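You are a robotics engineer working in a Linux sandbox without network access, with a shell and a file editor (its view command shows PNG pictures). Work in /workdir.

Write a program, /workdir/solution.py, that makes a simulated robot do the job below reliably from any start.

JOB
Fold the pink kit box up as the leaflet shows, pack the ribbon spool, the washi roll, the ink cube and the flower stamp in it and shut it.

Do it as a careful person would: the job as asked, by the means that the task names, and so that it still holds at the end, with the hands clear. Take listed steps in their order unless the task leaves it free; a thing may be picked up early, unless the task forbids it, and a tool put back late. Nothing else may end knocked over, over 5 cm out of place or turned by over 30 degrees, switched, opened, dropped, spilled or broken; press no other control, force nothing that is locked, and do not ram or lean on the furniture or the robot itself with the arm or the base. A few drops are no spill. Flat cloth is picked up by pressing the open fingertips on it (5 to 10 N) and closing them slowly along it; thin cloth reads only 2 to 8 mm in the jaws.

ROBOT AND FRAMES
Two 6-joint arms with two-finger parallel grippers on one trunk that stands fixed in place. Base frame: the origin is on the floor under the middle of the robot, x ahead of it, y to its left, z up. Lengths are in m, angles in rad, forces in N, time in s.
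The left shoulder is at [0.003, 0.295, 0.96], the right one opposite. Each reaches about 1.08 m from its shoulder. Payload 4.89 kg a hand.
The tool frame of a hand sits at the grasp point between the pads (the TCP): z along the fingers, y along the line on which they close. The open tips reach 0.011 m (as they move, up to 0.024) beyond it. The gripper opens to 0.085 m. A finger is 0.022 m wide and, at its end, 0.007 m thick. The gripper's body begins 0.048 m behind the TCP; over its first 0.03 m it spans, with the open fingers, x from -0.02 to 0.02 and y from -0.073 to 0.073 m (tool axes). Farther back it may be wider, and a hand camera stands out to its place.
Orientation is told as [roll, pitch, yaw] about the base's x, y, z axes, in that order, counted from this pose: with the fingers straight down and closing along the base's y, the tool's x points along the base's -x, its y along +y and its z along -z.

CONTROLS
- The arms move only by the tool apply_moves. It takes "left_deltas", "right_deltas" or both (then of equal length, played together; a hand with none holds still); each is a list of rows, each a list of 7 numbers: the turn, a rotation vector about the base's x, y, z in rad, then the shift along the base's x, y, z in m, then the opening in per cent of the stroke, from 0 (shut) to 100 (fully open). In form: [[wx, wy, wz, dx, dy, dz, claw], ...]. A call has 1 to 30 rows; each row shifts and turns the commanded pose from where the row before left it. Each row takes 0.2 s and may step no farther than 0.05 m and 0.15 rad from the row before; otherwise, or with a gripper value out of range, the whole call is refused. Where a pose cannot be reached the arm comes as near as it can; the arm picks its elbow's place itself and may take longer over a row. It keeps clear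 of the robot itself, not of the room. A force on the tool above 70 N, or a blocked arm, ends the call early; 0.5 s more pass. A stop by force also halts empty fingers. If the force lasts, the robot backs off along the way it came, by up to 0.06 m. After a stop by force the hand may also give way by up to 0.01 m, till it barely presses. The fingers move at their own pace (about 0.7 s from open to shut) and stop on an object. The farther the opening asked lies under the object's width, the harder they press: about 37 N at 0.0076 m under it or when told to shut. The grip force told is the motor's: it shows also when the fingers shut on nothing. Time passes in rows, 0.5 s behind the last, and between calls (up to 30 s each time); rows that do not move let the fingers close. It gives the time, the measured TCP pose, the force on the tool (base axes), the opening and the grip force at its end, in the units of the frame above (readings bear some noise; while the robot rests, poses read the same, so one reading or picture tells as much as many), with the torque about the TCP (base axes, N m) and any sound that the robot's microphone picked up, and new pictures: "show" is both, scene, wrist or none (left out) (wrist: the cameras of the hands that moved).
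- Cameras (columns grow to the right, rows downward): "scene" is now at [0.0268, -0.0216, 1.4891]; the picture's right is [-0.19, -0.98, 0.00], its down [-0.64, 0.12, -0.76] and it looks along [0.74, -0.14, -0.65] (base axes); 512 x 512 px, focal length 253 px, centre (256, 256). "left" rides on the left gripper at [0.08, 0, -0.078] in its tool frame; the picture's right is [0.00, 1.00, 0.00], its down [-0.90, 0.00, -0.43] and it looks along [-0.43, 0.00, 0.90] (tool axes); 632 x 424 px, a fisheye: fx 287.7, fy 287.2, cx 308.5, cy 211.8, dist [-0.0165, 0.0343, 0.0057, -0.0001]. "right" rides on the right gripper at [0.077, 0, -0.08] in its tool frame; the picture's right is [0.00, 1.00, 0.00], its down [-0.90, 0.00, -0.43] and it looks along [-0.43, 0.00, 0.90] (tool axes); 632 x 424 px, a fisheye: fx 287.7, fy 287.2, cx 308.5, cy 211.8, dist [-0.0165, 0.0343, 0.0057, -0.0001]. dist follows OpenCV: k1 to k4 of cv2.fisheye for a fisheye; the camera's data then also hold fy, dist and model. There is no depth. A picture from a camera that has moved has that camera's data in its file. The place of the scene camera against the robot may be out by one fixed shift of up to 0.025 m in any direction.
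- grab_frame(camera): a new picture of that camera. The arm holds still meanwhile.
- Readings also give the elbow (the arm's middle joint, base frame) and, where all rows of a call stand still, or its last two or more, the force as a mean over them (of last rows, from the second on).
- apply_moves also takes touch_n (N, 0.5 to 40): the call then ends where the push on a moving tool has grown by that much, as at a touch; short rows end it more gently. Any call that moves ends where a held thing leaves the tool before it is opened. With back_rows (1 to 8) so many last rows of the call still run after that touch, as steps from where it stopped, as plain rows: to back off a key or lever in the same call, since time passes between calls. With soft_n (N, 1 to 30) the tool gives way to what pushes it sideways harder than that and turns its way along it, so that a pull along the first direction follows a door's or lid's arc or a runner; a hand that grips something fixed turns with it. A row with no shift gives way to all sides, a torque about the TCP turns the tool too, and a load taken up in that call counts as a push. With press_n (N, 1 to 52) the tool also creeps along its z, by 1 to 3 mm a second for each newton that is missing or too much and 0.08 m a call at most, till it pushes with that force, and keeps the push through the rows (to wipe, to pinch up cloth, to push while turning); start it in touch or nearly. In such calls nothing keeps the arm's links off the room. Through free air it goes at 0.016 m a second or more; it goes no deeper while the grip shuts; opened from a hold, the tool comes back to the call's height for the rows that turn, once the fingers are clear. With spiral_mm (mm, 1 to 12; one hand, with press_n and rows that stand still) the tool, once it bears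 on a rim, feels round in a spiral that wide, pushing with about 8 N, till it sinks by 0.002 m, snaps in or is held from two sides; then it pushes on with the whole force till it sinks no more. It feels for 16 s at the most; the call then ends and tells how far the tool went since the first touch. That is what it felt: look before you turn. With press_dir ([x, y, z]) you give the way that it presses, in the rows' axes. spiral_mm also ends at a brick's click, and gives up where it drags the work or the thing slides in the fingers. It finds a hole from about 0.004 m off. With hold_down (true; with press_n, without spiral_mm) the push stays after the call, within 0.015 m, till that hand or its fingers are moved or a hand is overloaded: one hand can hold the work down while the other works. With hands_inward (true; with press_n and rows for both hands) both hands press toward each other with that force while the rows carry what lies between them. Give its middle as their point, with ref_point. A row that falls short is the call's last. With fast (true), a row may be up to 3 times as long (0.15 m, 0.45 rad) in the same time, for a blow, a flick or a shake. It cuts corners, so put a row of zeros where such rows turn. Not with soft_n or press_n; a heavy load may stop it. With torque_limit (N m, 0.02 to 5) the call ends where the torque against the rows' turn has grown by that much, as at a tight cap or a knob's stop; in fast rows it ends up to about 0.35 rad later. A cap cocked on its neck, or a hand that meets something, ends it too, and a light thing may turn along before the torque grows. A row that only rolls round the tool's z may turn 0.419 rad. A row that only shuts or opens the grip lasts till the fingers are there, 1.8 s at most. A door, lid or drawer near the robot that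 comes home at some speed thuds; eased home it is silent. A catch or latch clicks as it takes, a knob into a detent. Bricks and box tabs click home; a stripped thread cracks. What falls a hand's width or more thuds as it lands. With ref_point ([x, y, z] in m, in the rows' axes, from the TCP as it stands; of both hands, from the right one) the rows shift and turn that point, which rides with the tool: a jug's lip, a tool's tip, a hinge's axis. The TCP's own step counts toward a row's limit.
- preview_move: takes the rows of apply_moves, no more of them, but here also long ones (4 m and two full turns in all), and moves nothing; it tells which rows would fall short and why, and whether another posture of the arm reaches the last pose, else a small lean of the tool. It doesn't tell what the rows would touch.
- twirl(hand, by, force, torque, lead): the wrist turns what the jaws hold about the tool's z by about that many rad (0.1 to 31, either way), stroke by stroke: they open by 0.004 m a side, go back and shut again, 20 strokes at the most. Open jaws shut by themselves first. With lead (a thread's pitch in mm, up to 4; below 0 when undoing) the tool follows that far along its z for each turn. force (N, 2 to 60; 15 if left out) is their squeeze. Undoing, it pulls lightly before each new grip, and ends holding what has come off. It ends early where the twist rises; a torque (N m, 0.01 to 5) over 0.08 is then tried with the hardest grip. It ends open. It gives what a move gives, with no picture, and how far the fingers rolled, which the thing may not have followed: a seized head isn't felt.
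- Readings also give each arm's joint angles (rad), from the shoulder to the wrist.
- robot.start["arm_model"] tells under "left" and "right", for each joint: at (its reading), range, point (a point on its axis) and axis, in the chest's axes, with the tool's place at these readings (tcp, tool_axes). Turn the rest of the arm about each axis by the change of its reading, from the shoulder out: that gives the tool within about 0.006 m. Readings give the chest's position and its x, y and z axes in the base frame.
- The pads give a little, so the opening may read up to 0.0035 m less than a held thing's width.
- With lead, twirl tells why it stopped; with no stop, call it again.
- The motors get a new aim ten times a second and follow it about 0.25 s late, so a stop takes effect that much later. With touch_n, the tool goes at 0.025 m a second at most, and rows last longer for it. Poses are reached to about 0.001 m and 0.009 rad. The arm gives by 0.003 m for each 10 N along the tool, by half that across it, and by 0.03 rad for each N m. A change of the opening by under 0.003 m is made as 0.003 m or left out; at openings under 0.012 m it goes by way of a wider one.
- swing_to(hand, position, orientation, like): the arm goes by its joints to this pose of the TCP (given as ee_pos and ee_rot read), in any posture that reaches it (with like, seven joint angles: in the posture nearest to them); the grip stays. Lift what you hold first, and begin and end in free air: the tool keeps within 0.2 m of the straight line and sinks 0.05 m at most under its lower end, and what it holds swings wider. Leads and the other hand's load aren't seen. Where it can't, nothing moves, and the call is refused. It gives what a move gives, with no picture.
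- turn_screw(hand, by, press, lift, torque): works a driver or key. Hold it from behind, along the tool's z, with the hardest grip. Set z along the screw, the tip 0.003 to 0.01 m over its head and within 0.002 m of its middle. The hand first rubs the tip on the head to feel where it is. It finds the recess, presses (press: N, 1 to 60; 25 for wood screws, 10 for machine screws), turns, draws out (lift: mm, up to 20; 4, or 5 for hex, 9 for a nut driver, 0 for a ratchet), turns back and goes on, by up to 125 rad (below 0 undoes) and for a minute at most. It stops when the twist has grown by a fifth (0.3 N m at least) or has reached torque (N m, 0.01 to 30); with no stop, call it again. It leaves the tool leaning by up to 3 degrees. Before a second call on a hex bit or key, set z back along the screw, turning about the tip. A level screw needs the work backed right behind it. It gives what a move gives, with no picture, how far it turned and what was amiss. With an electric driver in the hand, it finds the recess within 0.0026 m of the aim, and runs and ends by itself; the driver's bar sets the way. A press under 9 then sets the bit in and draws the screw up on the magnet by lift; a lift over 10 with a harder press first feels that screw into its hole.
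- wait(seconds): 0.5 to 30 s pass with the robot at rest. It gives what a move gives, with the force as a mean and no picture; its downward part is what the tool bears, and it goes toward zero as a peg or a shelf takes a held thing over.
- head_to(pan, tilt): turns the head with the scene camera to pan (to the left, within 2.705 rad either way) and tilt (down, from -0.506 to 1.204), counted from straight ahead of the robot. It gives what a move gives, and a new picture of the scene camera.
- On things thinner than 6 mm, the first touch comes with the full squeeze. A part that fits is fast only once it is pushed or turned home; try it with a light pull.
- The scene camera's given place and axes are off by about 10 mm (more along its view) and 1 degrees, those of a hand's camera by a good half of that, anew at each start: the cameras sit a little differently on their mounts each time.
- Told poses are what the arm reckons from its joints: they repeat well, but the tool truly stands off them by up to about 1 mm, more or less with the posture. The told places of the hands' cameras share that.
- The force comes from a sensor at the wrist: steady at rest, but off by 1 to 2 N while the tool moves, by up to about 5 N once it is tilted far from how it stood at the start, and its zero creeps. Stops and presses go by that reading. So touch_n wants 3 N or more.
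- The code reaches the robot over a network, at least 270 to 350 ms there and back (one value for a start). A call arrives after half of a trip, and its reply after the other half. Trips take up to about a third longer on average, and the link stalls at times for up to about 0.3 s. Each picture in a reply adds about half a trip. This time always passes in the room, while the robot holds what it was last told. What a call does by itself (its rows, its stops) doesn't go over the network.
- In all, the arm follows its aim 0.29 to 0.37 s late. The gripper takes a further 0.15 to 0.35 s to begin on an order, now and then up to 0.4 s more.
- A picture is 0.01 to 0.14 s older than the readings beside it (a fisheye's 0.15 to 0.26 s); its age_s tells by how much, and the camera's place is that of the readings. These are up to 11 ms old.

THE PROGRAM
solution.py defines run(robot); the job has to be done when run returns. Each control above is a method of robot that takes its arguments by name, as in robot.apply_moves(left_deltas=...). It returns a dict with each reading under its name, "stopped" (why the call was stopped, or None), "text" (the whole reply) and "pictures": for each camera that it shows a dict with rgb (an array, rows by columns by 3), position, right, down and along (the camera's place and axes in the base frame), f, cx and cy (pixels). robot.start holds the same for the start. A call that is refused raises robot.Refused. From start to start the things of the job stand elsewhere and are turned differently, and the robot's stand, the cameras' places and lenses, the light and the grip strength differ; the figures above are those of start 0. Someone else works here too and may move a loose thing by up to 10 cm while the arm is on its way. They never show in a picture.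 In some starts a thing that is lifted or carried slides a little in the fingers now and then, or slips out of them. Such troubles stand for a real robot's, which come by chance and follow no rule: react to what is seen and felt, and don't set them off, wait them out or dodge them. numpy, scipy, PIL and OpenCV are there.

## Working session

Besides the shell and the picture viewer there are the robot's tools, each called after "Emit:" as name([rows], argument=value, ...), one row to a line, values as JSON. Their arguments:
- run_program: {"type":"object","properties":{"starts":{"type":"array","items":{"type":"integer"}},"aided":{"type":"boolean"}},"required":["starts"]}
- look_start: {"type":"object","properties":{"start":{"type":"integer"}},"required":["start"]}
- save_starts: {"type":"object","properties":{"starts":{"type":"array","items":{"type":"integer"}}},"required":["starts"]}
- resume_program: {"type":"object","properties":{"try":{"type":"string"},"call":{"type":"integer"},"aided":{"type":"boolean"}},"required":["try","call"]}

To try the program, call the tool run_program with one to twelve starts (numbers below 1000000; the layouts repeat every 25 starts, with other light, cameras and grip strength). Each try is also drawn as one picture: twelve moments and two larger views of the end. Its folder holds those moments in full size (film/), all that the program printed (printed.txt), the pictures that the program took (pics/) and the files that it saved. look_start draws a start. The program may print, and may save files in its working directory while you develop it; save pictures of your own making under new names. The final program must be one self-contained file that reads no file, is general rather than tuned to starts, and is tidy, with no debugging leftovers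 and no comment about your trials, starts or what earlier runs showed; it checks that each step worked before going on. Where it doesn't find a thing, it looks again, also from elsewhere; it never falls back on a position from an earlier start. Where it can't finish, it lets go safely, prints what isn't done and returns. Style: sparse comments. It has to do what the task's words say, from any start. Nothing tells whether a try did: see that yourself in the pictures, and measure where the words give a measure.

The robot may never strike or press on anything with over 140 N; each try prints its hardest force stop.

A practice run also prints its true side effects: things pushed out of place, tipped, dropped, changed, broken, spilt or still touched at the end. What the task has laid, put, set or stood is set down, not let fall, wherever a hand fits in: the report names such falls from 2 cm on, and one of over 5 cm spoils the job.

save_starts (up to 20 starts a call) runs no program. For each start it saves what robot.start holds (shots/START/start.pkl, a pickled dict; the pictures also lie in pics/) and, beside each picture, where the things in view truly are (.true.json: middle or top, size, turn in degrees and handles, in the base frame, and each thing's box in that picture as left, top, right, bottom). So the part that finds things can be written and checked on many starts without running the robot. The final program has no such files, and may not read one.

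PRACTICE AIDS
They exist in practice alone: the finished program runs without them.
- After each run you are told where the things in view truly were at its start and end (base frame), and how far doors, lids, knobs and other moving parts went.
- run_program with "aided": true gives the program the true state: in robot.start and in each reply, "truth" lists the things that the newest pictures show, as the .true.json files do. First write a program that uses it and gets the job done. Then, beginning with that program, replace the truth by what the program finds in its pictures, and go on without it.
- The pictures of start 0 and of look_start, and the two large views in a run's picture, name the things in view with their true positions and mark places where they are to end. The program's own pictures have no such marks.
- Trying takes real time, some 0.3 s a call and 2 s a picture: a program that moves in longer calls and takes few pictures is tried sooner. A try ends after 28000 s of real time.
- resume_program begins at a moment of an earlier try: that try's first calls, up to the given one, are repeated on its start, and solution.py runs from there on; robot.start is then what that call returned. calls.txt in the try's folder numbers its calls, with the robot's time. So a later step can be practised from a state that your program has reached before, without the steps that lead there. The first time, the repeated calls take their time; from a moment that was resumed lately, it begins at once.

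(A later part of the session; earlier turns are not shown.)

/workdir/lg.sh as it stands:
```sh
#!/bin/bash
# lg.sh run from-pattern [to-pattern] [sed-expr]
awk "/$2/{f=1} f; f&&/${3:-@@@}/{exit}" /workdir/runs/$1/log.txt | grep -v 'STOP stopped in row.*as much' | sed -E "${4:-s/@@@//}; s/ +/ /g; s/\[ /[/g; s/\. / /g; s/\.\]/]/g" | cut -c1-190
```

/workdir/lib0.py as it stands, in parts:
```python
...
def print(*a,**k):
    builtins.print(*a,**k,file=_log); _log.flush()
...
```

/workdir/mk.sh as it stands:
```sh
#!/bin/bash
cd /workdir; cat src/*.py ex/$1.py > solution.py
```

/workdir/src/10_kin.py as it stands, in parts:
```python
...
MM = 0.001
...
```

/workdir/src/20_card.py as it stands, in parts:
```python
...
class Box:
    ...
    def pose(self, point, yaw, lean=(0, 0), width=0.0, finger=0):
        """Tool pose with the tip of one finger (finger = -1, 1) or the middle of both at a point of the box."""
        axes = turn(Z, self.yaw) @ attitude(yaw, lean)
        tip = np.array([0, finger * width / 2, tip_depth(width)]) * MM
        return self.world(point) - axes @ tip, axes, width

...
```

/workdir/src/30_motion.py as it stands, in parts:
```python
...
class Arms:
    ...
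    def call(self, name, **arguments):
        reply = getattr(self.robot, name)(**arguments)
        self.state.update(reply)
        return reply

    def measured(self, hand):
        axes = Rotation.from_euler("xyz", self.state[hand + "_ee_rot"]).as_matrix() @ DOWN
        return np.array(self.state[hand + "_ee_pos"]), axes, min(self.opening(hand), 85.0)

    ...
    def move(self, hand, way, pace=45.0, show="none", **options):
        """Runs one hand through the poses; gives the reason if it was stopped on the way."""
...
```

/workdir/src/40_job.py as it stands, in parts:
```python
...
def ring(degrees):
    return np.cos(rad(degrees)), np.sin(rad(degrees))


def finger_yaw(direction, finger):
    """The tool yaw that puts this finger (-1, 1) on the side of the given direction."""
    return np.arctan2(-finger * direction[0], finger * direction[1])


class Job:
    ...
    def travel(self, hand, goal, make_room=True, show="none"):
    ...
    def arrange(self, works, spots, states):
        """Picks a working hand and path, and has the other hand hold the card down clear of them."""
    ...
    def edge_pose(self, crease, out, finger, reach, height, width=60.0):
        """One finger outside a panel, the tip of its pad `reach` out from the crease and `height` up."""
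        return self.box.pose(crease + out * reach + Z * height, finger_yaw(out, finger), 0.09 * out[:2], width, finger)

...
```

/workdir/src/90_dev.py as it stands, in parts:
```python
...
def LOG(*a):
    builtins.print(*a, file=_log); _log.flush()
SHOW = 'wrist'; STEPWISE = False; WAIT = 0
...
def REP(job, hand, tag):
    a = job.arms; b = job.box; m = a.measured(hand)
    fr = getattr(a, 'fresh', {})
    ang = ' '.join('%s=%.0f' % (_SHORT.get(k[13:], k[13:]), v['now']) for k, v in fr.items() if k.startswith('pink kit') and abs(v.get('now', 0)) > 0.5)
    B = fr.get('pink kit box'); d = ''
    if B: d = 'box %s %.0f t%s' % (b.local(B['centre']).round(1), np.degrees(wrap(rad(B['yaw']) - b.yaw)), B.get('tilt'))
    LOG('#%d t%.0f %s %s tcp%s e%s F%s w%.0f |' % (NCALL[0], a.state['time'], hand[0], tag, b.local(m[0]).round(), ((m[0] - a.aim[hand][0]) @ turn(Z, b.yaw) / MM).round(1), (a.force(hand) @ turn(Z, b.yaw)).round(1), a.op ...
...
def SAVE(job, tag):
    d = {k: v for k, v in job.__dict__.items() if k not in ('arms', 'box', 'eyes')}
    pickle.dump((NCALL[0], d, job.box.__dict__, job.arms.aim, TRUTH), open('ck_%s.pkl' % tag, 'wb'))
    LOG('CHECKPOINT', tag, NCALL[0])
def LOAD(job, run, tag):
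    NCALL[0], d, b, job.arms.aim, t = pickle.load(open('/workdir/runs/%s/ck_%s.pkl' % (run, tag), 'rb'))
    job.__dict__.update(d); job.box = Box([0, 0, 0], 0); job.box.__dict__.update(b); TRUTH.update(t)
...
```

```bash
cd /workdir; for s in 12 37 62 87 112 137; do echo == $s; ./lg.sh 018_start$s 'CHECKPOINT ears' 'CHECKPOINT front' 's/(Lbe|Rbe|Lfe|Rfe|Ls|Rs)=[0-9]+//g; s/tcp\[[^]]*\]//' | grep -E 'arc|pinch|pushed|open|TXT|Fail|STOP'; done
```

```text
== 12
#64 t213 r arc e[1 -0.4 -0.5] F[0 -0.2 -0.8] w60 | top=8 in=-2 box [-0.1 1 1 ] 0 t0
#74 t237 r pinch e[0.7 -0 -0.5] F[0.3 0.1 0 ] w0 | top=8 in=-2 box [-0.1 1 1 ] 0 t0
#75 t239 r pushed e[1 -0.2 -0.4] F[0.3 -0.6 0.1] w0 | top=8 in=-2 box [-0.1 1 1 ] 0 t0
#76 t241 r open e[1 0.6 -0.5] F[0.4 -0.2 -0.5] w30 | top=8 in=-2 box [-0.1 1 1 ] 0 t0
== 37
#66 t215 r arc e[-0.5 -1.3 -0.2] F[0 -4 1.2] w60 | in=15 top=53 fr=26 box [-1.3 1.8 1 ] 0 t0
#76 t240 r pinch e[-1 0.2 1.3] F[-2 -0.4 2.1] w9 | top=71 in=109 fr=90 box [-1.1 0.8 1 ] 0 t0
#77 t242 r pushed e[-1 0.2 7.2] F[-5.7 -2.3 15 ] w9 | top=71 in=109 fr=90 box [-1.1 0.8 1 ] 0 t0
#78 t244 r open e[-0.4 -0.4 0.4] F[0.3 0.1 0.3] w30 | top=72 in=107 fr=90 box [-1.1 0.8 1 ] 0 t0
== 62
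#66 t217 r arc e[0.3 -0.1 -0.3] F[0 -0.8 0.6] w60 | top=8 in=-2 box [-0.4 3 1 ] 0 t0
#76 t241 r pinch e[-0.1 0.5 0.2] F[0.4 0.2 0.4] w0 | top=8 in=-2 box [-0.4 3 1 ] 0 t0
#77 t243 r pushed e[0.9 0.2 0.4] F[-0.1 -0.4 0.9] w0 | top=8 in=-2 box [-0.4 3 1 ] 0 t0
#78 t245 r open e[0.2 0.7 0.3] F[0.4 -0.4 -0.2] w30 | top=8 in=-2 box [-0.4 3 1 ] 0 t0
== 87
#67 t209 r arc e[-0.2 0.1 0.3] F[1.2 -2.6 1.5] w61 | in=13 top=50 fr=29 box [-0.3 2 1 ] 0 t0
#77 t232 r pinch e[-0.5 5.1 -0 ] F[1.6 9.9 -0.1] w19 | top=84 in=81 fr=89 box [0 0 1] 0 t0
#78 t234 r pushed e[-0.6 4.8 6 ] F[-2.2 8.5 11.2] w18 | top=83 in=83 fr=89 box [0 0 1] 0 t0
#79 t236 r open e[-0.1 2 0.2] F[0 3.3 -0.6] w31 | top=83 fr=88 in=78 box [0 0 1] 0 t0
== 112
#69 t207 r arc e[-0.6 0.6 -0.5] F[0.3 -0.9 -0.4] w61 | bk=1 box [-24.8 -3.5 1 ] 15 t0
#79 t231 r pinch e[-0.1 0.9 -0.5] F[-0 0.3 0.1] w0 | bk=1 box [-24.9 -2.5 1 ] 15 t0
#80 t233 r pushed e[-0.1 0.7 -0.4] F[0 -0.2 0.5] w0 | bk=1 box [-24.9 -2.5 1 ] 15 t0
#81 t235 r open e[0.3 0.7 -0.1] F[-0.3 0.2 -0.1] w30 | bk=1 box [-24.9 -2.5 1 ] 15 t0
== 137
#63 t208 r arc e[-0.1 -1.1 0.1] F[-0.3 -2.7 1.5] w61 | in=14 top=44 fr=31 box [-0.1 1 1 ] 0 t0
#73 t232 r pinch e[-0.3 0.8 1.1] F[-2.6 0.2 5.5] w9 | top=73 in=107 fr=90 box [0 0 1] 0 t0
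#74 t234 r pushed e[-0.3 0.8 7.1] F[-4.4 0.7 15.3] w9 | top=74 in=107 fr=90 box [0 0 1] 0 t0
#75 t236 r open e[-0.6 0.2 0.7] F[0 -0.2 -0.1] w30 | top=76 in=103 fr=90 box [-0.1 1 1 ] 0 t0
```

```bash
cd /workdir && for s in 12 62 112; do echo == $s; ./lg.sh 018_start$s 'CHECKPOINT ears' ' up ' 's/(Lbe|Rbe|Lfe|Rfe|Ls|Rs)=[0-9]+//g; s/np.float64//g' | tail -n +2; done; for s in 37 87 137; do echo == $s; ./lg.sh 018_start$s ' up2 ' 'CHECKPOINT front' 's/(Lbe|Rbe|Rfe|Rs)=[0-9]+//g; s/box.*//'; grep -A1 heard runs/018_start$s/log.txt | cut -c1-60; done
```

```text
== 12
plan right -1 0.0023 (0, 45, 2.8) (array([-0., 44., 30]), (-1.01), array([0.04, 0.3 ]))
#59 t200 l hold tcp[-1 44 29] e[0 0 0] F[-0.6 -2.6 29.3] w0 | 
#61 t206 r touch -0.4 tcp[0 -147 22] e[0 0 0] F[0.5 0.2 1.3] w60 | 
#62 t207 r in tcp[0 -138 21] e[0.4 -2.6 0.2] F[-1.3 -8.8 2.3] w61 | 
#63 t209 r in tcp[0 -138 21] e[0.4 -3.5 0.1] F[0.4 -10.3 2.8] w62 | 
#64 t213 r arc tcp[1 -82 98] e[1 -0.4 -0.5] F[0 -0.2 -0.8] w60 | top=8 in=-2 box [-0.1 1 1 ] 0 t0
#65 t216 r up tcp[0 -31 105] e[0.4 -0.2 -1.1] F[-0.2 -0.2 -0.3] w60 | top=8 box [-0.1 1 1 ] 0 t0
== 62
plan right -1 0.0023 (0, 45, 2.8) (array([-0., 44., 30]), (-1.01), array([0.04, 0.3 ]))
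#58 t199 l hold tcp[-1 45 27] e[0 0 0] F[-1.7 -3.2 29.1] w0 | 
#60 t205 r touch -0.8 tcp[0 -148 21] e[0 0 0] F[0.6 0.3 2.6] w60 | 
#61 t207 r in tcp[-0 -137 21] e[-0.1 -1 0.2] F[0.1 -4.7 3 ] w61 | 
#62 t209 r in tcp[-0 -135 20] e[-0.2 -3.4 -0.4] F[0.5 -12.3 1.8] w63 | 
#63 t210 r in tcp[-0 -134 20] e[-0 -3.9 -0.5] F[0.2 -13.1 1.4] w63 | 
#64 t211 r in tcp[-0 -134 20] e[-0 -4.1 -0.6] F[-0.1 -13.1 2.1] w63 | 
#65 t213 r in tcp[-0 -133 20] e[-0.2 -4.4 -0.5] F[0.2 -13.6 2 ] w64 | 
#66 t217 r arc tcp[0 -78 99] e[0.3 -0.1 -0.3] F[0 -0.8 0.6] w60 | top=8 in=-2 box [-0.4 3 1 ] 0 t0
#67 t219 r up tcp[0 -30 105] e[0.1 0.8 -0.4] F[-0.1 0.1 0.8] w60 | top=8 box [-0.4 3 1 ] 0 t0
== 112
plan right -1 0.0027 (0, 45, 2.8) (array([-0., 44., 30]), (0.73), array([0.04, 0.3 ]))
#61 t192 l hold tcp[3 41 50] e[0 0 0] F[-3.1 -4.8 29.4] w6 | 
#63 t196 r touch 1.3 tcp[-0 -147 24] e[0 0 0] F[1.2 0.2 1.4] w61 | 
#64 t198 r in tcp[0 -137 24] e[0.4 -0.8 1 ] F[0.2 -2.7 3.4] w62 | 
#65 t199 r in tcp[0 -134 24] e[0.4 -1.2 1.1] F[-0.1 -3.3 4 ] w62 | 
#66 t201 r in tcp[0 -131 24] e[0.5 -1.1 1 ] F[-0 -2.8 3.9] w62 | 
#67 t202 r in tcp[0 -128 24] e[0.4 -0.9 1 ] F[0.1 -2.8 3.8] w62 | 
#68 t203 r in tcp[1 -125 24] e[0.6 -0.8 1 ] F[-0 -3.3 4.1] w62 | 
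#69 t207 r arc tcp[-1 -69 100] e[-0.6 0.6 -0.5] F[0.3 -0.9 -0.4] w61 | bk=1 box [-24.8 -3.5 1 ] 15 t0
#70 t209 r up tcp[-0 -30 105] e[-0.4 0.9 -0.8] F[0.1 -0.1 -0.2] w61 | bk=1 box [-24.8 -3.5 1 ] 15 t0
== 37
#70 t226 r up2 tcp[-1 -95 103] e[-0.7 -1.2 -0.3] F[-0.9 -1.7 0.3] w32 | in=8 top=45 fr=64 Ls=81 Lfe=86 
#71 t230 r level tcp[-1 -57 77] e[-0.8 0.2 3.1] F[-0.9 0.5 6 ] w32 | in=15 top=79 fr=81 Lfe=93 Ls=86 
#72 t232 r down tcp[-1 -57 60] e[-0.8 0.5 4.5] F[-0.4 0.4 9.1] w32 | top=80 in=47 fr=84 Lfe=92 Ls=91 
#73 t234 r down tcp[-1 -57 41] e[-1 0.7 2.3] F[0 1.6 4.2] w32 | top=90 in=61 fr=88 Lfe=90 Ls=89 
#74 t235 r close tcp[-1 -57 40] e[-1.1 1.4 0.4] F[2.4 3.1 0.6] w24 | top=91 in=66 fr=89 Lfe=90 Ls=89 
#75 t238 r close tcp[-1 -59 39] e[-1.2 3.4 0 ] F[1 9.2 0.6] w19 | top=87 in=76 fr=89 Lfe=90 Ls=89 
#76 t240 r pinch tcp[-1 -63 40] e[-1 0.2 1.3] F[-2 -0.4 2.1] w9 | top=71 in=109 fr=90 Lfe=90 Ls=88 
#77 t242 r pushed tcp[-1 -63 40] e[-1 0.2 7.2] F[-5.7 -2.3 15 ] w9 | top=71 in=109 fr=90 Lfe=90 Ls=88 
#78 t244 r open tcp[-0 -64 39] e[-0.4 -0.4 0.4] F[0.3 0.1 0.3] w30 | top=72 in=107 fr=90 Lfe=90 Ls=88 
#79 t245 r free tcp[-1 -64 100] e[-1.1 -0.3 0.9] F[-0.3 -0.2 -0.2] w30 | top=72 in=106 fr=90 Lfe=90 Ls=88 
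CHECKPOINT front 80
== 87
#71 t220 r up2 tcp[-0 -93 104] e[-0.2 0.9 0.2] F[0.5 -1.7 0.4] w32 | in=7 top=42 fr=67 Ls=81 Lfe=86 
#72 t224 r level tcp[-0 -55 77] e[-0 1.8 2.9] F[-1.4 0.2 5 ] w33 | top=80 in=14 fr=84 Lfe=95 Ls=87 
#73 t226 r down tcp[0 -55 59] e[0 2.4 3.9] F[-0.8 0.8 7.6] w34 | top=86 in=42 fr=86 Lfe=90 Ls=91 
#74 t227 r down tcp[0 -55 40] e[0 3.2 1.6] F[0.8 1.5 4.2] w33 | top=97 in=53 fr=88 Lfe=90 Ls=90 
#75 t229 r close tcp[0 -55 39] e[0.1 3.1 -0.3] F[1.2 3.9 -0.2] w25 | top=97 in=60 fr=89 Lfe=90 Ls=90 
#76 t231 r close tcp[-0 -56 39] e[-0.5 5.7 -0.7] F[1.4 10.3 0.1] w22 | top=92 in=68 fr=89 Lfe=90 Ls=90 
#77 t232 r pinch tcp[-0 -58 39] e[-0.5 5.1 -0 ] F[1.6 9.9 -0.1] w19 | top=84 in=81 fr=89 Lfe=90 Ls=90 
#78 t234 r pushed tcp[-1 -59 39] e[-0.6 4.8 6 ] F[-2.2 8.5 11.2] w18 | top=83 in=83 fr=89 Lfe=90 Ls=90 
#79 t236 r open tcp[-0 -61 39] e[-0.1 2 0.2] F[0 3.3 -0.6] w31 | top=83 fr=88 in=78 Lfe=90 Ls=90 
#80 t238 r free tcp[-0 -62 99] e[-0.1 1.4 0.5] F[0.9 -0.1 -0.4] w30 | in=45 top=54 fr=51 Lfe=86 Ls=81 
CHECKPOINT front 81
== 137
#67 t219 r up2 tcp[-1 -94 104] e[-0.5 -0.1 0.3] F[-0.1 -2 -0.5] w32 | in=5 top=41 fr=68 Ls=81 Lfe=86 
#68 t222 r level tcp[-0 -56 76] e[-0.5 0.8 2.5] F[-1.2 -0.1 5.1] w32 | top=82 in=13 fr=85 Lfe=94 Ls=87 
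#69 t224 r down tcp[-0 -56 58] e[-0.2 1.2 2.4] F[-0.4 -0.2 4.7] w32 | top=96 in=35 fr=88 Lfe=90 Ls=90 
#70 t226 r down tcp[-0 -57 40] e[-0.4 1 1.8] F[0.4 1.8 4.6] w33 | top=98 in=55 fr=89 Lfe=90 Ls=90 
#71 t228 r close tcp[-0 -56 39] e[-0.3 1.8 -0.4] F[-0.1 4 0 ] w24 | top=97 in=61 fr=89 Lfe=90 Ls=90 
#72 t230 r close tcp[-1 -58 40] e[-0.6 4 0.3] F[1.2 11.1 -0.5] w19 | top=84 in=80 fr=89 Lfe=90 Ls=90 
#73 t232 r pinch tcp[-0 -62 40] e[-0.3 0.8 1.1] F[-2.6 0.2 5.5] w9 | top=73 in=107 fr=90 Lfe=90 Ls=88 
#74 t234 r pushed tcp[-0 -62 40] e[-0.3 0.8 7.1] F[-4.4 0.7 15.3] w9 | top=74 in=107 fr=90 Lfe=90 Ls=88 
#75 t236 r open tcp[-1 -63 39] e[-0.6 0.2 0.7] F[0 -0.2 -0.1] w30 | top=76 in=103 fr=90 Lfe=90 Ls=88 
#76 t238 r free tcp[-0 -63 99] e[-0.2 0.2 0.1] F[-0.2 -0.3 -0.2] w30 | top=77 in=102 fr=90 Lfe=90 Ls=89 
CHECKPOINT front 77
   TXT heard: click, click
#126 t389 r lifted tcp[  -1. -108.   64.] e[ -1.5 -20.9 -28.
```

```bash
cd /workdir && grep CHECK runs/018_start12/log.txt | head -1; cat > ex/f6.py <<'E'

def experiment(job):
    LOAD(job,'018_start12','ears')
    arms=job.arms; hand='right'; finger=-1
    crease, length = np.array([0, -66.6, 0]), 102.4
    def straddle(finger, y, z, width=32.0):
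        return job.box.pose((0, y, z), finger_yaw(-Y, finger), width=width, finger=-finger)
    path = [job.edge_pose(crease, -Y, finger, r, z) for r, z in ((length + 6, 0), (50, 80), (0, 115))]
    path += [straddle(finger, y, z) for y, z in ((-170, 55), (-41, 80), (-41, 14))]
    job.arrange([(hand,0.0,path,finger)],[(0,45),(0,25),(0,10),(0,0)],[{"front": 90, "top": a, "inner": a} for a in (20, 45, 65)])
    at = lambda r, z: job.edge_pose(crease, -Y, finger, r, z)
    job.travel(hand, at(length + 6, 5))
    arms.move(hand, [at(length + 6, -4)], pace=0.7, touch_n=3)
    level = (arms.measured(hand)[0] - at(length + 6, 0)[0])[2] / MM - 0.6
    SAVE(job,'touch'); LOG(level)
    reach=length-5.5
    arms.move(hand,[at(reach,level)],pace=3,show='wrist'); REP(job,hand,'in')
    R=97
    for a in (1,2,4,6,8,10,12,14,17,20,24):
        (c,s),ch=ring(a),R-9*a/60
        arms.move(hand,[at(reach-R+ch*c,level+(ch+1)*s)],pace=9,show='wrist'); REP(job,hand,'a%d'%a)
E
./mk.sh f6
```

```text
CHECKPOINT ears 56
```

Emit:
resume_program(try="018_start12", call=56, aided=true)

```text
start 12: the program ran to its end; ended at 225 s after 17 calls; force stops 0; side effects: kit box is still touched; kit box inner is still touched; picture: runs/019_start12/film.png
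truly, at the start (base frame, m): pink kit box middle [0.76, -0.028, 0.741], turned -8.0 degrees; ribbon spool middle [0.84, -0.351, 0.754], turned -171.0 degrees; pink kit box inside top [0.76, -0.027, 0.743], turned -8.0 degrees; washi roll middle [0.764, -0.359, 0.752], turned -171.0 degrees; ink cube middle [0.83, -0.266, 0.754], turned -176.0 degrees; flower stamp middle [0.757, -0.274, 0.754], turned -176.0 degrees; pink kit box left back ear middle [0.668, 0.075, 0.741], turned to 0.0 degrees (shut 90.0, open 0.0); pink kit box left lid wing middle [0.69, 0.162, 0.741], turned to 0.0 degrees (shut 90.0, open 0.0); pink kit box left side middle [0.655, -0.014, 0.741], turned to -0.0 degrees (shut 90.0, open 0.0); pink kit box back wall middle [0.772, 0.062, 0.741], turned to -0.0 degrees (shut 90.0, open 0.0); pink kit box lid middle [0.784, 0.146, 0.741], turned to -0.0 degrees (shut 90.0, open 0.0); pink kit box left front ear middle [0.643, -0.106, 0.741], turned to -0.0 degrees (shut 90.0, open 0.0); pink kit box lid flap middle [0.795, 0.226, 0.741], turned to 0.0 degrees (shut 90.0, open 0.0); pink kit box inner wall middle [0.74, -0.172, 0.741], turned to 0.0 degrees (shut 90.0, open 0.0); pink kit box wall top middle [0.744, -0.146, 0.741], turned to -0.0 degrees (shut 90.0, open 0.0); goods tray middle [0.797, -0.312, 0.746], turned -174.0 degrees
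truly, at the end (base frame, m): pink kit box middle [0.76, -0.025, 0.741], turned -8.0 degrees; ribbon spool middle [0.84, -0.351, 0.754], turned -171.0 degrees; pink kit box inside top [0.761, -0.023, 0.743], turned -8.0 degrees; washi roll middle [0.764, -0.359, 0.752], turned -171.0 degrees; ink cube middle [0.83, -0.266, 0.754], turned -176.0 degrees; flower stamp middle [0.757, -0.274, 0.754], turned -176.0 degrees; pink kit box inner wall middle [0.74, -0.162, 0.767], turned to 13.3 degrees (shut 90.0, open 0.0); pink kit box wall top middle [0.743, -0.14, 0.752], turned to 14.2 degrees (shut 90.0, open 0.0); pink kit box back wall middle [0.773, 0.065, 0.741], turned to 0.2 degrees (shut 90.0, open 0.0); pink kit box left back ear middle [0.712, 0.048, 0.769], turned to 86.3 degrees (shut 90.0, open 0.0); pink kit box right back ear middle [0.827, 0.031, 0.769], turned to 86.7 degrees (shut 90.0, open 0.0); pink kit box front wall middle [0.747, -0.114, 0.746], turned to 10.3 degrees (shut 90.0, open 0.0); pink kit box right front ear middle [0.807, -0.097, 0.77], turned to 86.5 degrees (shut 90.0, open 0.0); pink kit box left front ear middle [0.695, -0.081, 0.77], turned to 86.5 degrees (shut 90.0, open 0.0); pink kit box left side middle [0.676, -0.012, 0.765], turned to 81.2 degrees (shut 90.0, open 0.0); pink kit box right side middle [0.844, -0.037, 0.765], turned to 81.5 degrees (shut 90.0, open 0.0)
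truly, parts that move: pink kit box left back ear turns from 90 (shut) to 0 (open) degrees: 0 at the start, -6.3 to 147.1 on the way, 86.3 at the end; pink kit box left lid wing turns from 90 (shut) to 0 (open) degrees: 0 at the start, 0 to 0.1 on the way, 0.1 at the end; pink kit box left side turns from 90 (shut) to 0 (open) degrees: -0 at the start, -0 to 137.6 on the way, 81.2 at the end; pink kit box back wall turns from 90 (shut) to 0 (open) degrees: -0 at the start, -0.5 to 0.2 on the way, 0.2 at the end; pink kit box lid turns from 90 (shut) to 0 (open) degrees: -0 at the start, -0.2 to 0.6 on the way, 0.1 at the end; pink kit box left front ear turns from 90 (shut) to 0 (open) degrees: -0 at the start, -6.3 to 148 on the way, 86.5 at the end; pink kit box lid flap turns from 90 (shut) to 0 (open) degrees: 0 at the start, 0 to 0.2 on the way, 0.2 at the end; pink kit box inner wall turns from 90 (shut) to 0 (open) degrees: 0 at the start, 0 to 13.3 on the way, 13.3 at the end
```

```bash
cd /workdir; ./lg.sh 019_start12 'plan' '' 's/(Lbe|Rbe|Lfe|Rfe|Ls|Rs)=[0-9]+//g; s/box.*//; s/np.float64//g'; cd runs/019_start12/pics; python3 - <<'E'
import cv2,glob,numpy as np
fs=sorted(glob.glob('*_right.png'))[-12:]
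print(fs)
ims=[cv2.imread(f) for f in fs]
cv2.imwrite('/workdir/v.png',np.vstack([np.hstack(ims[0:1]+ims[4:5]),np.hstack(ims[7:8]+ims[11:12])]))
E
```

```text
plan right -1 0.0023 (0, 45, 2.8) (array([-0., 44., 30]), (-1.01), array([0.04, 0.3 ]))
#59 t200 l hold tcp[-1 44 28] e[0 0 0] F[-0.9 -2.8 29.3] w0 | 
CHECKPOINT touch 61
-0.7319554908294496
#62 t208 r in tcp[1 -139 21] e[1 -3.3 0.1] F[0.8 -9 1.6] w61 | in=1 
#63 t210 r a1 tcp[1 -138 22] e[0.8 -3.2 -0.9] F[0.8 -8.5 -0.3] w61 | in=1 
#64 t211 r a2 tcp[1 -138 24] e[0.9 -3 -0.8] F[-1 -8 -0.4] w61 | in=1 fr=1 
#65 t213 r a4 tcp[1 -138 27] e[0.8 -3.1 -0.4] F[0.3 -8.7 -0.8] w61 | in=2 top=2 fr=2 
#66 t214 r a6 tcp[1 -137 31] e[1 -3 -0.2] F[0.5 -9.2 -0.1] w61 | in=3 top=4 fr=3 
#67 t216 r a8 tcp[1 -136 34] e[0.9 -3 -0.3] F[0.1 -9.3 0.2] w62 | in=4 top=5 fr=3 
#68 t217 r a10 tcp[1 -135 38] e[0.8 -2.8 -0.2] F[0.7 -9.4 0.2] w61 | in=6 top=6 fr=4 
#69 t219 r a12 tcp[1 -134 41] e[0.9 -2.6 -0 ] F[0.2 -9.7 0.2] w61 | in=7 top=8 fr=5 
#70 t220 r a14 tcp[1 -133 44] e[1 -2.8 -0.2] F[0.6 -9.1 0.8] w62 | in=8 top=9 fr=5 
#71 t222 r a17 tcp[1 -132 49] e[1 -3.2 -0.3] F[0.4 -8.1 0.5] w61 | in=9 top=10 fr=7 
#72 t223 r a20 tcp[1 -129 54] e[0.8 -2.8 0.7] F[1.2 -8.7 1 ] w61 | in=11 top=12 fr=9 
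#73 t224 r a24 tcp[1 -126 60] e[0.6 -2.7 0.5] F[-0.1 -8.2 1.1] w61 | in=13 top=14 fr=10 
['087_right.png', '088_right.png', '089_right.png', '090_right.png', '091_right.png', '093_right.png', '094_right.png', '095_right.png', '096_right.png', '097_right.png', '098_right.png', '099_right.png']
```

View /workdir/v.png

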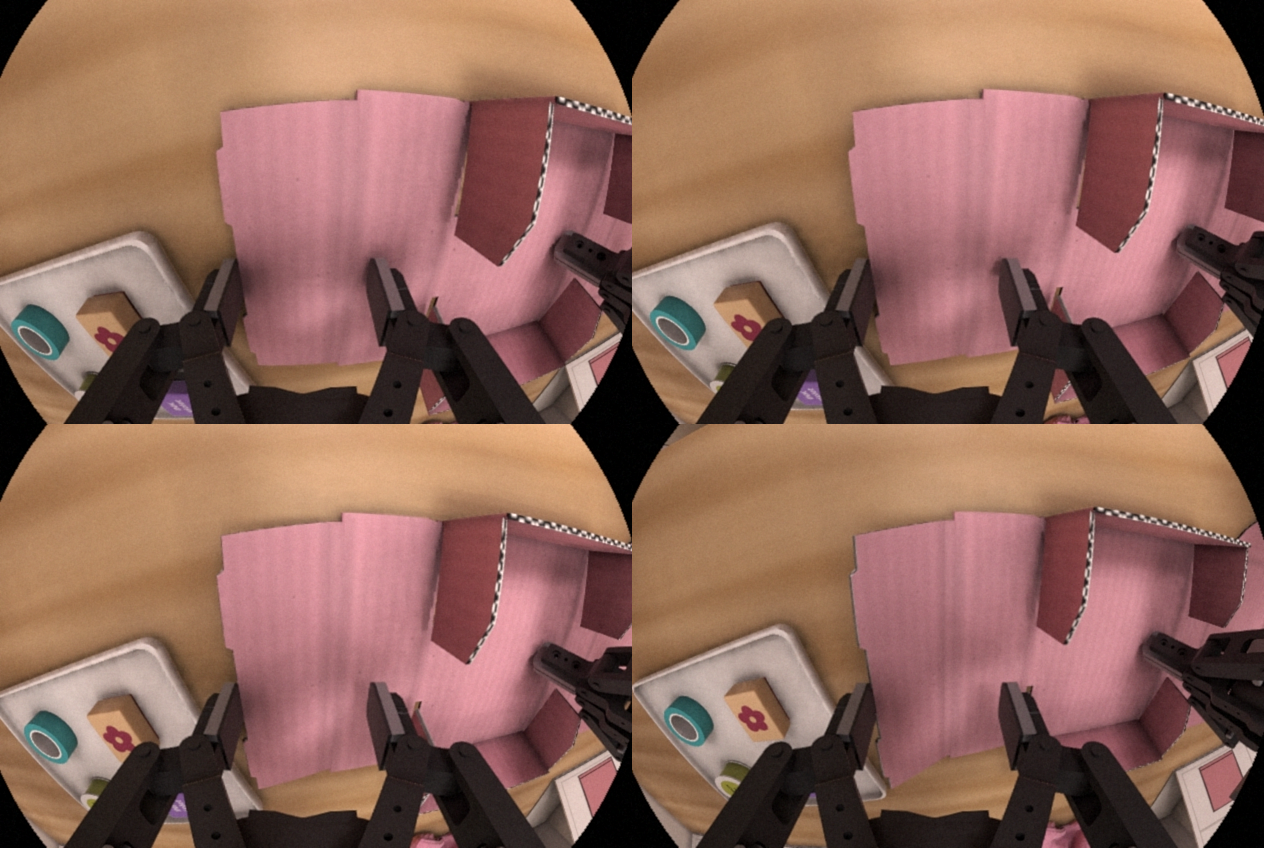

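```bash
cd /workdir && cat > ex/f6.py <<'E'

def experiment(job):
    LOAD(job,'019_start12','touch')
    arms=job.arms; hand='right'; finger=-1
    crease, length = np.array([0, -66.6, 0]), 102.4
    def on(y, z, width=32.0):
        return job.box.pose((0, y, z), finger_yaw(-Y, finger), width=width, finger=-finger)
    at = lambda r, z: job.edge_pose(crease, -Y, finger, r, z)
    level=-0.73; reach=length-5.5
    arms.move(hand,[at(reach,level)],pace=3); REP(job,hand,'in')
    R=97
    def arc(a):
        (c,s),ch=ring(a),R-9*a/60
        return at(reach-R+ch*c,level+(ch+1)*s)
    arms.move(hand,[arc(a) for a in np.arange(1,25,1.0)],pace=9,show='wrist'); REP(job,hand,'a24')
    arms.move(hand,[arc(a) for a in np.arange(26,61,2.0)],pace=9,show='wrist'); REP(job,hand,'a60')
    arms.move(hand, [at(25, 86), at(-8, 84)], pace=10, show=SHOW); REP(job, hand, 'up')
    arms.move(hand, [at(40, 80), at(95, 62), at(95, 95)], pace=20, show=SHOW); REP(job, hand, 'free')
    arms.move(hand, [on(-178, 100), on(-178, 45)], pace=30)
    arms.move(hand, [on(-155, 48), on(-125, 70), on(-100, 79), on(-78, 80)], pace=10, show=SHOW); REP(job, hand, 'up2')
    arms.move(hand, [on(-62, 76), on(-50, 67), on(-42, 57), on(-41, 50)], pace=6, show=SHOW); REP(job, hand, 'level')
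    arms.move(hand, [on(-41, 32)], pace=5, show=SHOW); REP(job, hand, 'down')
    arms.move(hand, [on(-41, 12)], pace=5, show=SHOW); REP(job, hand, 'down')
    SAVE(job,'down')
    for y,z in ((-46,14),(-50,16),(-53,18),(-55,19),(-57,20),(-58,20),(-59,19),(-60,18),(-61,17),(-62,16),(-62,12),(-60,10),(-58,10),(-56,10),(-52,10)):
        arms.move(hand,[on(y,z)],pace=2,show='wrist'); REP(job,hand,'%d,%d'%(y,z))
    arms.move(hand,[on(-52,65)],pace=15,show='wrist'); REP(job,hand,'out')
    SAVE(job,'out')
    top=lambda z: job.box.pose((0,-62,z),finger_yaw(-Y,finger))
    arms.move(hand,[top(65)]*5)
    for z in (52,49,46,43,60):
        arms.move(hand,[top(z)],pace=3,show='wrist'); REP(job,hand,'top%d'%z)
E
./mk.sh f6
```

```text
(no output)
```

Emit:
resume_program(try="019_start12", call=61, aided=true)

```text
start 12: the program ran to its end; ended at 277 s after 32 calls; force stops 0; side effects: kit box is still touched; kit box inner is still touched; picture: runs/020_start12/film.png
truly, at the start (base frame, m): pink kit box middle [0.76, -0.028, 0.741], turned -8.0 degrees; ribbon spool middle [0.84, -0.351, 0.754], turned -171.0 degrees; pink kit box inside top [0.76, -0.027, 0.743], turned -8.0 degrees; washi roll middle [0.764, -0.359, 0.752], turned -171.0 degrees; ink cube middle [0.83, -0.266, 0.754], turned -176.0 degrees; flower stamp middle [0.757, -0.274, 0.754], turned -176.0 degrees; pink kit box left back ear middle [0.668, 0.075, 0.741], turned to 0.0 degrees (shut 90.0, open 0.0); pink kit box left lid wing middle [0.69, 0.162, 0.741], turned to 0.0 degrees (shut 90.0, open 0.0); pink kit box left side middle [0.655, -0.014, 0.741], turned to -0.0 degrees (shut 90.0, open 0.0); pink kit box back wall middle [0.772, 0.062, 0.741],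 turned to -0.0 degrees (shut 90.0, open 0.0); pink kit box lid middle [0.784, 0.146, 0.741], turned to -0.0 degrees (shut 90.0, open 0.0); pink kit box left front ear middle [0.643, -0.106, 0.741], turned to -0.0 degrees (shut 90.0, open 0.0); pink kit box lid flap middle [0.795, 0.226, 0.741], turned to 0.0 degrees (shut 90.0, open 0.0); pink kit box inner wall middle [0.74, -0.172, 0.741], turned to 0.0 degrees (shut 90.0, open 0.0); pink kit box wall top middle [0.744, -0.146, 0.741], turned to -0.0 degrees (shut 90.0, open 0.0); goods tray middle [0.797, -0.312, 0.746], turned -174.0 degrees
truly, at the end (base frame, m): pink kit box middle [0.76, -0.027, 0.741], turned -8.0 degrees; ribbon spool middle [0.84, -0.351, 0.754], turned -171.0 degrees; pink kit box inside top [0.76, -0.025, 0.743], turned -8.0 degrees; washi roll middle [0.764, -0.359, 0.752], turned -171.0 degrees; ink cube middle [0.83, -0.266, 0.754], turned -176.0 degrees; flower stamp middle [0.757, -0.274, 0.754], turned -176.0 degrees; pink kit box inner wall middle [0.749, -0.103, 0.794], turned to 29.1 degrees (shut 90.0, open 0.0); pink kit box back wall middle [0.773, 0.063, 0.741], turned to 0.2 degrees (shut 90.0, open 0.0); pink kit box left back ear middle [0.711, 0.046, 0.769], turned to 86.2 degrees (shut 90.0, open 0.0); pink kit box wall top middle [0.746, -0.125, 0.779], turned to 72.9 degrees (shut 90.0, open 0.0); pink kit box right back ear middle [0.827, 0.029, 0.769], turned to 86.7 degrees (shut 90.0, open 0.0); pink kit box front wall middle [0.748, -0.11, 0.759], turned to 44.9 degrees (shut 90.0, open 0.0); pink kit box right front ear middle [0.807, -0.099, 0.769], turned to 86.6 degrees (shut 90.0, open 0.0); pink kit box left front ear middle [0.695, -0.083, 0.77], turned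 to 86.6 degrees (shut 90.0, open 0.0); pink kit box left side middle [0.676, -0.015, 0.765], turned to 81.5 degrees (shut 90.0, open 0.0); pink kit box right side middle [0.844, -0.039, 0.765], turned to 81.8 degrees (shut 90.0, open 0.0)
truly, parts that move: pink kit box left back ear turns from 90 (shut) to 0 (open) degrees: 0 at the start, 0 to 86.3 on the way, 86.2 at the end; pink kit box left lid wing turns from 90 (shut) to 0 (open) degrees: 0 at the start, 0 to 0 on the way, 0 at the end; pink kit box left side turns from 90 (shut) to 0 (open) degrees: -0 at the start, -0 to 90.3 on the way, 81.5 at the end; pink kit box back wall turns from 90 (shut) to 0 (open) degrees: -0 at the start, -0 to 0.2 on the way, 0.2 at the end; pink kit box lid turns from 90 (shut) to 0 (open) degrees: -0 at the start, -0 to 0.1 on the way, 0.1 at the end; pink kit box left front ear turns from 90 (shut) to 0 (open) degrees: -0 at the start, -0 to 95.5 on the way, 86.6 at the end; pink kit box lid flap turns from 90 (shut) to 0 (open) degrees: 0 at the start, 0 to 0 on the way, 0 at the end; pink kit box inner wall turns from 90 (shut) to 0 (open) degrees: 0 at the start, 0 to 66.8 on the way, 29.1 at the end
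```

```bash
cd /workdir; ./lg.sh 020_start12 '#' '' 's/(Lbe|Rbe|Rfe|Rs)=[0-9]+//g; s/box.*//; s/np.float64//g; s/ t[0-9]+ r//'
```

```text
#62 in tcp[1 -138 21] e[0.8 -3.1 0.2] F[0.5 -9.6 1.9] w61 | 
#63 a24 tcp[1 -126 61] e[0.7 -2.4 1.2] F[-0.1 -8.2 1.9] w61 | in=14 top=16 fr=10 Lfe=86 Ls=81 
#64 a60 tcp[1 -83 99] e[1.1 -0.8 0.7] F[1.4 -3 -0.1] w60 | in=14 top=41 fr=32 Lfe=86 Ls=81 
#65 up tcp[1 -30 107] e[0.8 0.7 1 ] F[0.7 -2.4 2.3] w60 | in=12 top=53 Ls=81 fr=63 Lfe=86 
#66 free tcp[1 -134 117] e[0.9 -0.5 -0 ] F[0.3 -0.2 -0.9] w60 | in=1 top=25 Ls=81 fr=29 Lfe=86 
#68 up2 tcp[1 -94 104] e[0.6 -0.2 0.4] F[0.8 -2 -0.6] w32 | in=5 top=39 fr=70 Ls=81 Lfe=86 
#69 level tcp[1 -56 77] e[0.6 1.3 2.9] F[-1.9 -0.2 4.7] w32 | top=74 in=16 fr=89 Lfe=96 Ls=86 
#70 down tcp[1 -56 59] e[1 1.2 3.9] F[-1.3 0.7 7.4] w33 | top=98 in=26 fr=89 Lfe=92 Ls=90 
#71 down tcp[0 -56 37] e[0.5 1.2 1.8] F[-0.1 1.1 3.8] w32 | in=53 top=98 fr=90 Lfe=90 Ls=90 
CHECKPOINT down 71
#72 -46,14 tcp[0 -60 37] e[0.4 1.6 -0.6] F[0.3 4.2 -1 ] w33 | top=97 fr=89 in=59 Lfe=90 Ls=90 
#73 -50,16 tcp[-0 -63 39] e[-0.2 2.7 -0.6] F[0.8 7.5 -2.3] w33 | top=97 fr=89 in=62 Lfe=90 Ls=90 
#74 -53,18 tcp[0 -65 41] e[0 4.2 -0.8] F[-0.2 10.6 -3.2] w34 | top=97 fr=89 in=62 Lfe=90 Ls=90 
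#75 -55,19 tcp[0 -66 42] e[0 4.9 -0.5] F[-0.5 12.2 -3.4] w34 | top=96 fr=89 in=63 Lfe=90 Ls=90 
#76 -57,20 tcp[-0 -67 42] e[-0.1 5.7 -1.1] F[-0.4 14.7 -4.2] w34 | top=96 fr=89 in=63 Lfe=90 Ls=90 
#77 -58,20 tcp[-0 -68 43] e[-0 6 -1] F[-0.2 15.1 -4 ] w34 | top=96 fr=89 in=64 Lfe=90 Ls=90 
#78 -59,19 tcp[-0 -69 43] e[-0 6.1 0.1] F[-0.7 16.7 -2.5] w34 | top=95 fr=89 in=64 Lfe=90 Ls=90 
#79 -60,18 tcp[0 -69 43] e[0.1 6.6 1.1] F[-1.1 16.7 -0.6] w34 | top=95 fr=89 in=65 Lfe=90 Ls=90 
#80 -61,17 tcp[0 -70 43] e[0.1 7.3 2 ] F[-1.3 17 1.3] w35 | top=94 fr=89 in=65 Lfe=90 Ls=90 
#81 -62,16 tcp[0 -70 42] e[0.2 7.8 2.9] F[-1.2 18.6 2.8] w35 | top=94 fr=89 in=66 Lfe=90 Ls=90 
#82 -62,12 tcp[-0 -70 42] e[-0.1 7.5 6.7] F[-2.5 18.4 9.1] w35 | top=94 fr=89 in=66 Lfe=90 Ls=90 
#83 -60,10 tcp[0 -70 42] e[0.1 5.8 8.7] F[-5.3 12.7 15.2] w34 | top=94 fr=89 in=67 Lfe=90 Ls=90 
#84 -58,10 tcp[1 -70 41] e[0.7 4.4 7.6] F[-3.7 9.5 11.7] w34 | top=94 fr=89 in=67 Lfe=90 Ls=90 
#85 -56,10 tcp[1 -68 40] e[1.2 3.7 6.1] F[-1.9 6.8 9.1] w33 | top=94 fr=89 in=67 Lfe=90 Ls=90 
#86 -52,10 tcp[1 -66 36] e[1.1 1.6 2.9] F[-0.6 2.8 4.9] w33 | fr=89 top=94 in=67 Lfe=90 Ls=90 
#87 out tcp[1 -68 89] e[1.5 0 0.8] F[-0 -0.5 -0.8] w32 | in=38 top=56 fr=51 Lfe=86 Ls=82 
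CHECKPOINT out 87
#89 top52 tcp[1 -65 81] e[1.3 -2.8 4.8] F[-1.8 -8.2 7.7] w8 | in=30 top=79 fr=42 Lfe=86 Ls=82 
#90 top49 tcp[1 -65 79] e[1.2 -2.8 5.3] F[-1.7 -9.3 9.5] w9 | in=30 top=83 fr=40 Lfe=86 Ls=82 
#91 top46 tcp[1 -65 77] e[1.3 -2.7 7.1] F[-2.5 -10 11.6] w9 | in=30 top=85 fr=38 Lfe=88 Ls=83 
#92 top43 tcp[2 -66 74] e[1.6 -3.6 7 ] F[-2.5 -11.1 12.8] w9 | in=30 top=89 fr=35 Lfe=90 Ls=85 
#93 top60 tcp[2 -63 86] e[1.8 -1.1 2.2] F[1 -4 2.8] w7 | in=29 top=73 fr=45 Lfe=87 Ls=82 
```

```bash
cd /workdir && cat > ex/f6.py <<'E'

def experiment(job):
    LOAD(job,'020_start12','down')
    arms=job.arms; hand='right'; finger=-1
    def on(y, z, width=32.0):
        return job.box.pose((0, y, z), finger_yaw(-Y, finger), width=width, finger=-finger)
    arms.move(hand,[on(-38,9),on(-38,4.5)],pace=2,show='wrist'); REP(job,hand,'low')
    for w in (26,20,15):
        arms.move(hand,[on(-68.5+w,4.5,w)]*3,pace=2,show='wrist'); REP(job,hand,'w%d %.0f'%(w,arms.state['right_finger_force']))
    arms.move(hand,[on(-63.3,4.5,0)]*3,pace=2,show='wrist'); REP(job,hand,'w0 %.0f'%arms.state['right_finger_force'])
    mid=lambda z,w=0,y=-63.3: job.box.pose((0,y,z),finger_yaw(-Y,finger),width=w)
    arms.move(hand,[mid(6,14)]*3,show='wrist'); REP(job,hand,'w14')
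    arms.move(hand,[mid(6,24)]*3+[mid(62,24)],pace=15,show='wrist'); REP(job,hand,'out')
    SAVE(job,'out')
    arms.move(hand,[mid(62)]*5)
    for z in (52,49,46,43,40,36,60):
        arms.move(hand,[mid(z)],pace=3,show='wrist'); REP(job,hand,'top%d'%z)
    arms.call('wait',seconds=10); arms.call('grab_frame',camera=hand); REP(job,hand,'later')
E
./mk.sh f6
```

```text
(no output)
```

Emit:
resume_program(try="020_start12", call=71, aided=true)

```text
start 12: the program ran to its end; ended at 282 s after 17 calls; force stops 0; side effects: kit box is still touched; picture: runs/021_start12/film.png
truly, at the start (base frame, m): pink kit box middle [0.76, -0.028, 0.741], turned -8.0 degrees; ribbon spool middle [0.84, -0.351, 0.754], turned -171.0 degrees; pink kit box inside top [0.76, -0.027, 0.743], turned -8.0 degrees; washi roll middle [0.764, -0.359, 0.752], turned -171.0 degrees; ink cube middle [0.83, -0.266, 0.754], turned -176.0 degrees; flower stamp middle [0.757, -0.274, 0.754], turned -176.0 degrees; pink kit box left back ear middle [0.668, 0.075, 0.741], turned to 0.0 degrees (shut 90.0, open 0.0); pink kit box left lid wing middle [0.69, 0.162, 0.741], turned to 0.0 degrees (shut 90.0, open 0.0); pink kit box left side middle [0.655, -0.014, 0.741], turned to -0.0 degrees (shut 90.0, open 0.0); pink kit box back wall middle [0.772, 0.062, 0.741], turned to -0.0 degrees (shut 90.0, open 0.0); pink kit box lid middle [0.784, 0.146, 0.741], turned to -0.0 degrees (shut 90.0, open 0.0); pink kit box left front ear middle [0.643, -0.106, 0.741], turned to -0.0 degrees (shut 90.0, open 0.0); pink kit box lid flap middle [0.795, 0.226, 0.741], turned to 0.0 degrees (shut 90.0, open 0.0); pink kit box inner wall middle [0.74, -0.172, 0.741],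 turned to 0.0 degrees (shut 90.0, open 0.0); pink kit box wall top middle [0.744, -0.146, 0.741], turned to -0.0 degrees (shut 90.0, open 0.0); goods tray middle [0.797, -0.312, 0.746], turned -174.0 degrees
truly, at the end (base frame, m): pink kit box middle [0.761, -0.025, 0.741], turned -8.0 degrees; ribbon spool middle [0.84, -0.351, 0.754], turned -171.0 degrees; pink kit box inside top [0.761, -0.024, 0.743], turned -8.0 degrees; washi roll middle [0.764, -0.359, 0.752], turned -171.0 degrees; ink cube middle [0.83, -0.266, 0.754], turned -176.0 degrees; flower stamp middle [0.757, -0.274, 0.754], turned -176.0 degrees; pink kit box wall top middle [0.752, -0.088, 0.79], turned to 89.6 degrees (shut 90.0, open 0.0); pink kit box back wall middle [0.773, 0.065, 0.741], turned to 0.3 degrees (shut 90.0, open 0.0); pink kit box left back ear middle [0.715, 0.047, 0.766], turned to 86.2 degrees (shut 90.0, open 0.0); pink kit box inner wall middle [0.752, -0.084, 0.766], turned to 89.6 degrees (shut 90.0, open 0.0); pink kit box front wall middle [0.751, -0.091, 0.766], turned to 89.4 degrees (shut 90.0, open 0.0); pink kit box right back ear middle [0.824, 0.031, 0.766], turned to 86.7 degrees (shut 90.0, open 0.0); pink kit box left front ear middle [0.7, -0.081, 0.766], turned to 89.6 degrees (shut 90.0, open 0.0); pink kit box right front ear middle [0.804, -0.095, 0.766], turned to 89.6 degrees (shut 90.0, open 0.0); pink kit box left side middle [0.68, -0.014, 0.766], turned to 89.2 degrees (shut 90.0, open 0.0); pink kit box right side middle [0.842, -0.037, 0.766], turned to 89.2 degrees (shut 90.0, open 0.0)
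truly, parts that move: pink kit box left back ear turns from 90 (shut) to 0 (open) degrees: 0 at the start, 0 to 86.3 on the way, 86.2 at the end; pink kit box left lid wing turns from 90 (shut) to 0 (open) degrees: 0 at the start, 0 to 0 on the way, 0 at the end; pink kit box left side turns from 90 (shut) to 0 (open) degrees: -0 at the start, -0 to 90.3 on the way, 89.2 at the end; pink kit box back wall turns from 90 (shut) to 0 (open) degrees: -0 at the start, -0 to 0.4 on the way, 0.3 at the end; pink kit box lid turns from 90 (shut) to 0 (open) degrees: -0 at the start, -0 to -0 on the way, -0 at the end; pink kit box left front ear turns from 90 (shut) to 0 (open) degrees: -0 at the start, -0 to 95.5 on the way, 89.6 at the end; pink kit box lid flap turns from 90 (shut) to 0 (open) degrees: 0 at the start, 0 to 0 on the way, 0 at the end; pink kit box inner wall turns from 90 (shut) to 0 (open) degrees: 0 at the start, 0 to 101.2 on the way, 89.6 at the end
```

```bash
cd /workdir; ./lg.sh 021_start12 '#' '' 's/(Lbe|Rbe|Rfe|Rs)=[0-9]+//g; s/box.*//; s/np.float64//g; s/ t[0-9]+ r//'
```

```text
#72 low tcp[0 -53 29] e[0.3 1.1 0.5] F[0.1 1.9 1.5] w32 | in=54 fr=90 top=97 Lfe=90 Ls=90 
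#73 w26 6 tcp[0 -55 28] e[0.4 0.5 -0.4] F[-1.5 1.5 0 ] w26 | in=62 fr=89 top=97 Lfe=90 Ls=90 
#74 w20 4 tcp[1 -58 29] e[0.8 0.6 0.2] F[-2.6 3.4 -0.7] w21 | in=82 fr=89 top=83 Lfe=90 Ls=89 
 STOP stopped in row 4 (right hand): the held thing left the tool; the commanded pose is now the
#75 w15 0 tcp[0 -61 29] e[0 0 0] F[0.1 -0.5 -0.7] w15 | in=101 fr=90 top=78 Lfe=90 Ls=89 
#76 w0 42 tcp[1 -63 30] e[0.8 -0 0.9] F[3 0.1 -0.3] w9 | in=101 fr=90 top=79 Lfe=90 Ls=89 
#77 w14 tcp[0 -63 30] e[0.2 -0.1 -0.3] F[0.1 0 -0.6] w14 | in=99 fr=90 top=80 Lfe=90 Ls=89 
#78 out tcp[-0 -63 86] e[-0.4 0.4 0.2] F[0.1 -0.6 -0.8] w24 | top=80 in=99 fr=90 Lfe=90 Ls=89 
CHECKPOINT out 78
#80 top52 tcp[-0 -64 77] e[-0.2 -0.4 0.6] F[0.5 -0.5 -0.3] w0 | top=80 in=99 fr=90 Lfe=90 Ls=89 
 TXT heard: click, click
#81 top49 tcp[-0 -63 75] e[-0.1 0.1 2.1] F[-2.5 -1.1 4.6] w0 | top=81 in=98 fr=90 Lfe=90 Ls=89 
#82 top46 tcp[-0 -63 75] e[-0.1 0.2 5 ] F[-3.3 -1.4 8.5] w0 | top=81 in=98 fr=90 Lfe=90 Ls=89 
#83 top43 tcp[-0 -62 75] e[-0.2 0.9 7.9] F[-4.7 -1.3 14.4] w0 | top=81 in=98 fr=90 Lfe=90 Ls=89 
#84 top40 tcp[-0 -62 75] e[-0.1 1.1 10.5] F[-6.2 -0.5 19.5] w0 | top=84 in=95 fr=90 Lfe=90 Ls=89 
#85 top36 tcp[-0 -62 74] e[-0.2 1.5 14.1] F[-8.3 -1.7 27.6] w0 | top=89 in=90 fr=90 Lfe=91 Ls=89 
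#86 top60 tcp[0 -63 85] e[0.3 0 0.3] F[0 -0.9 -1.2] w0 | top=90 in=90 fr=89 Lfe=90 Ls=89 
#88 later tcp[0 -63 85] e[0.2 0.1 0.4] F[0.2 -0.5 -0.8] w0 | top=90 in=90 fr=89 Lfe=90 Ls=89 
```

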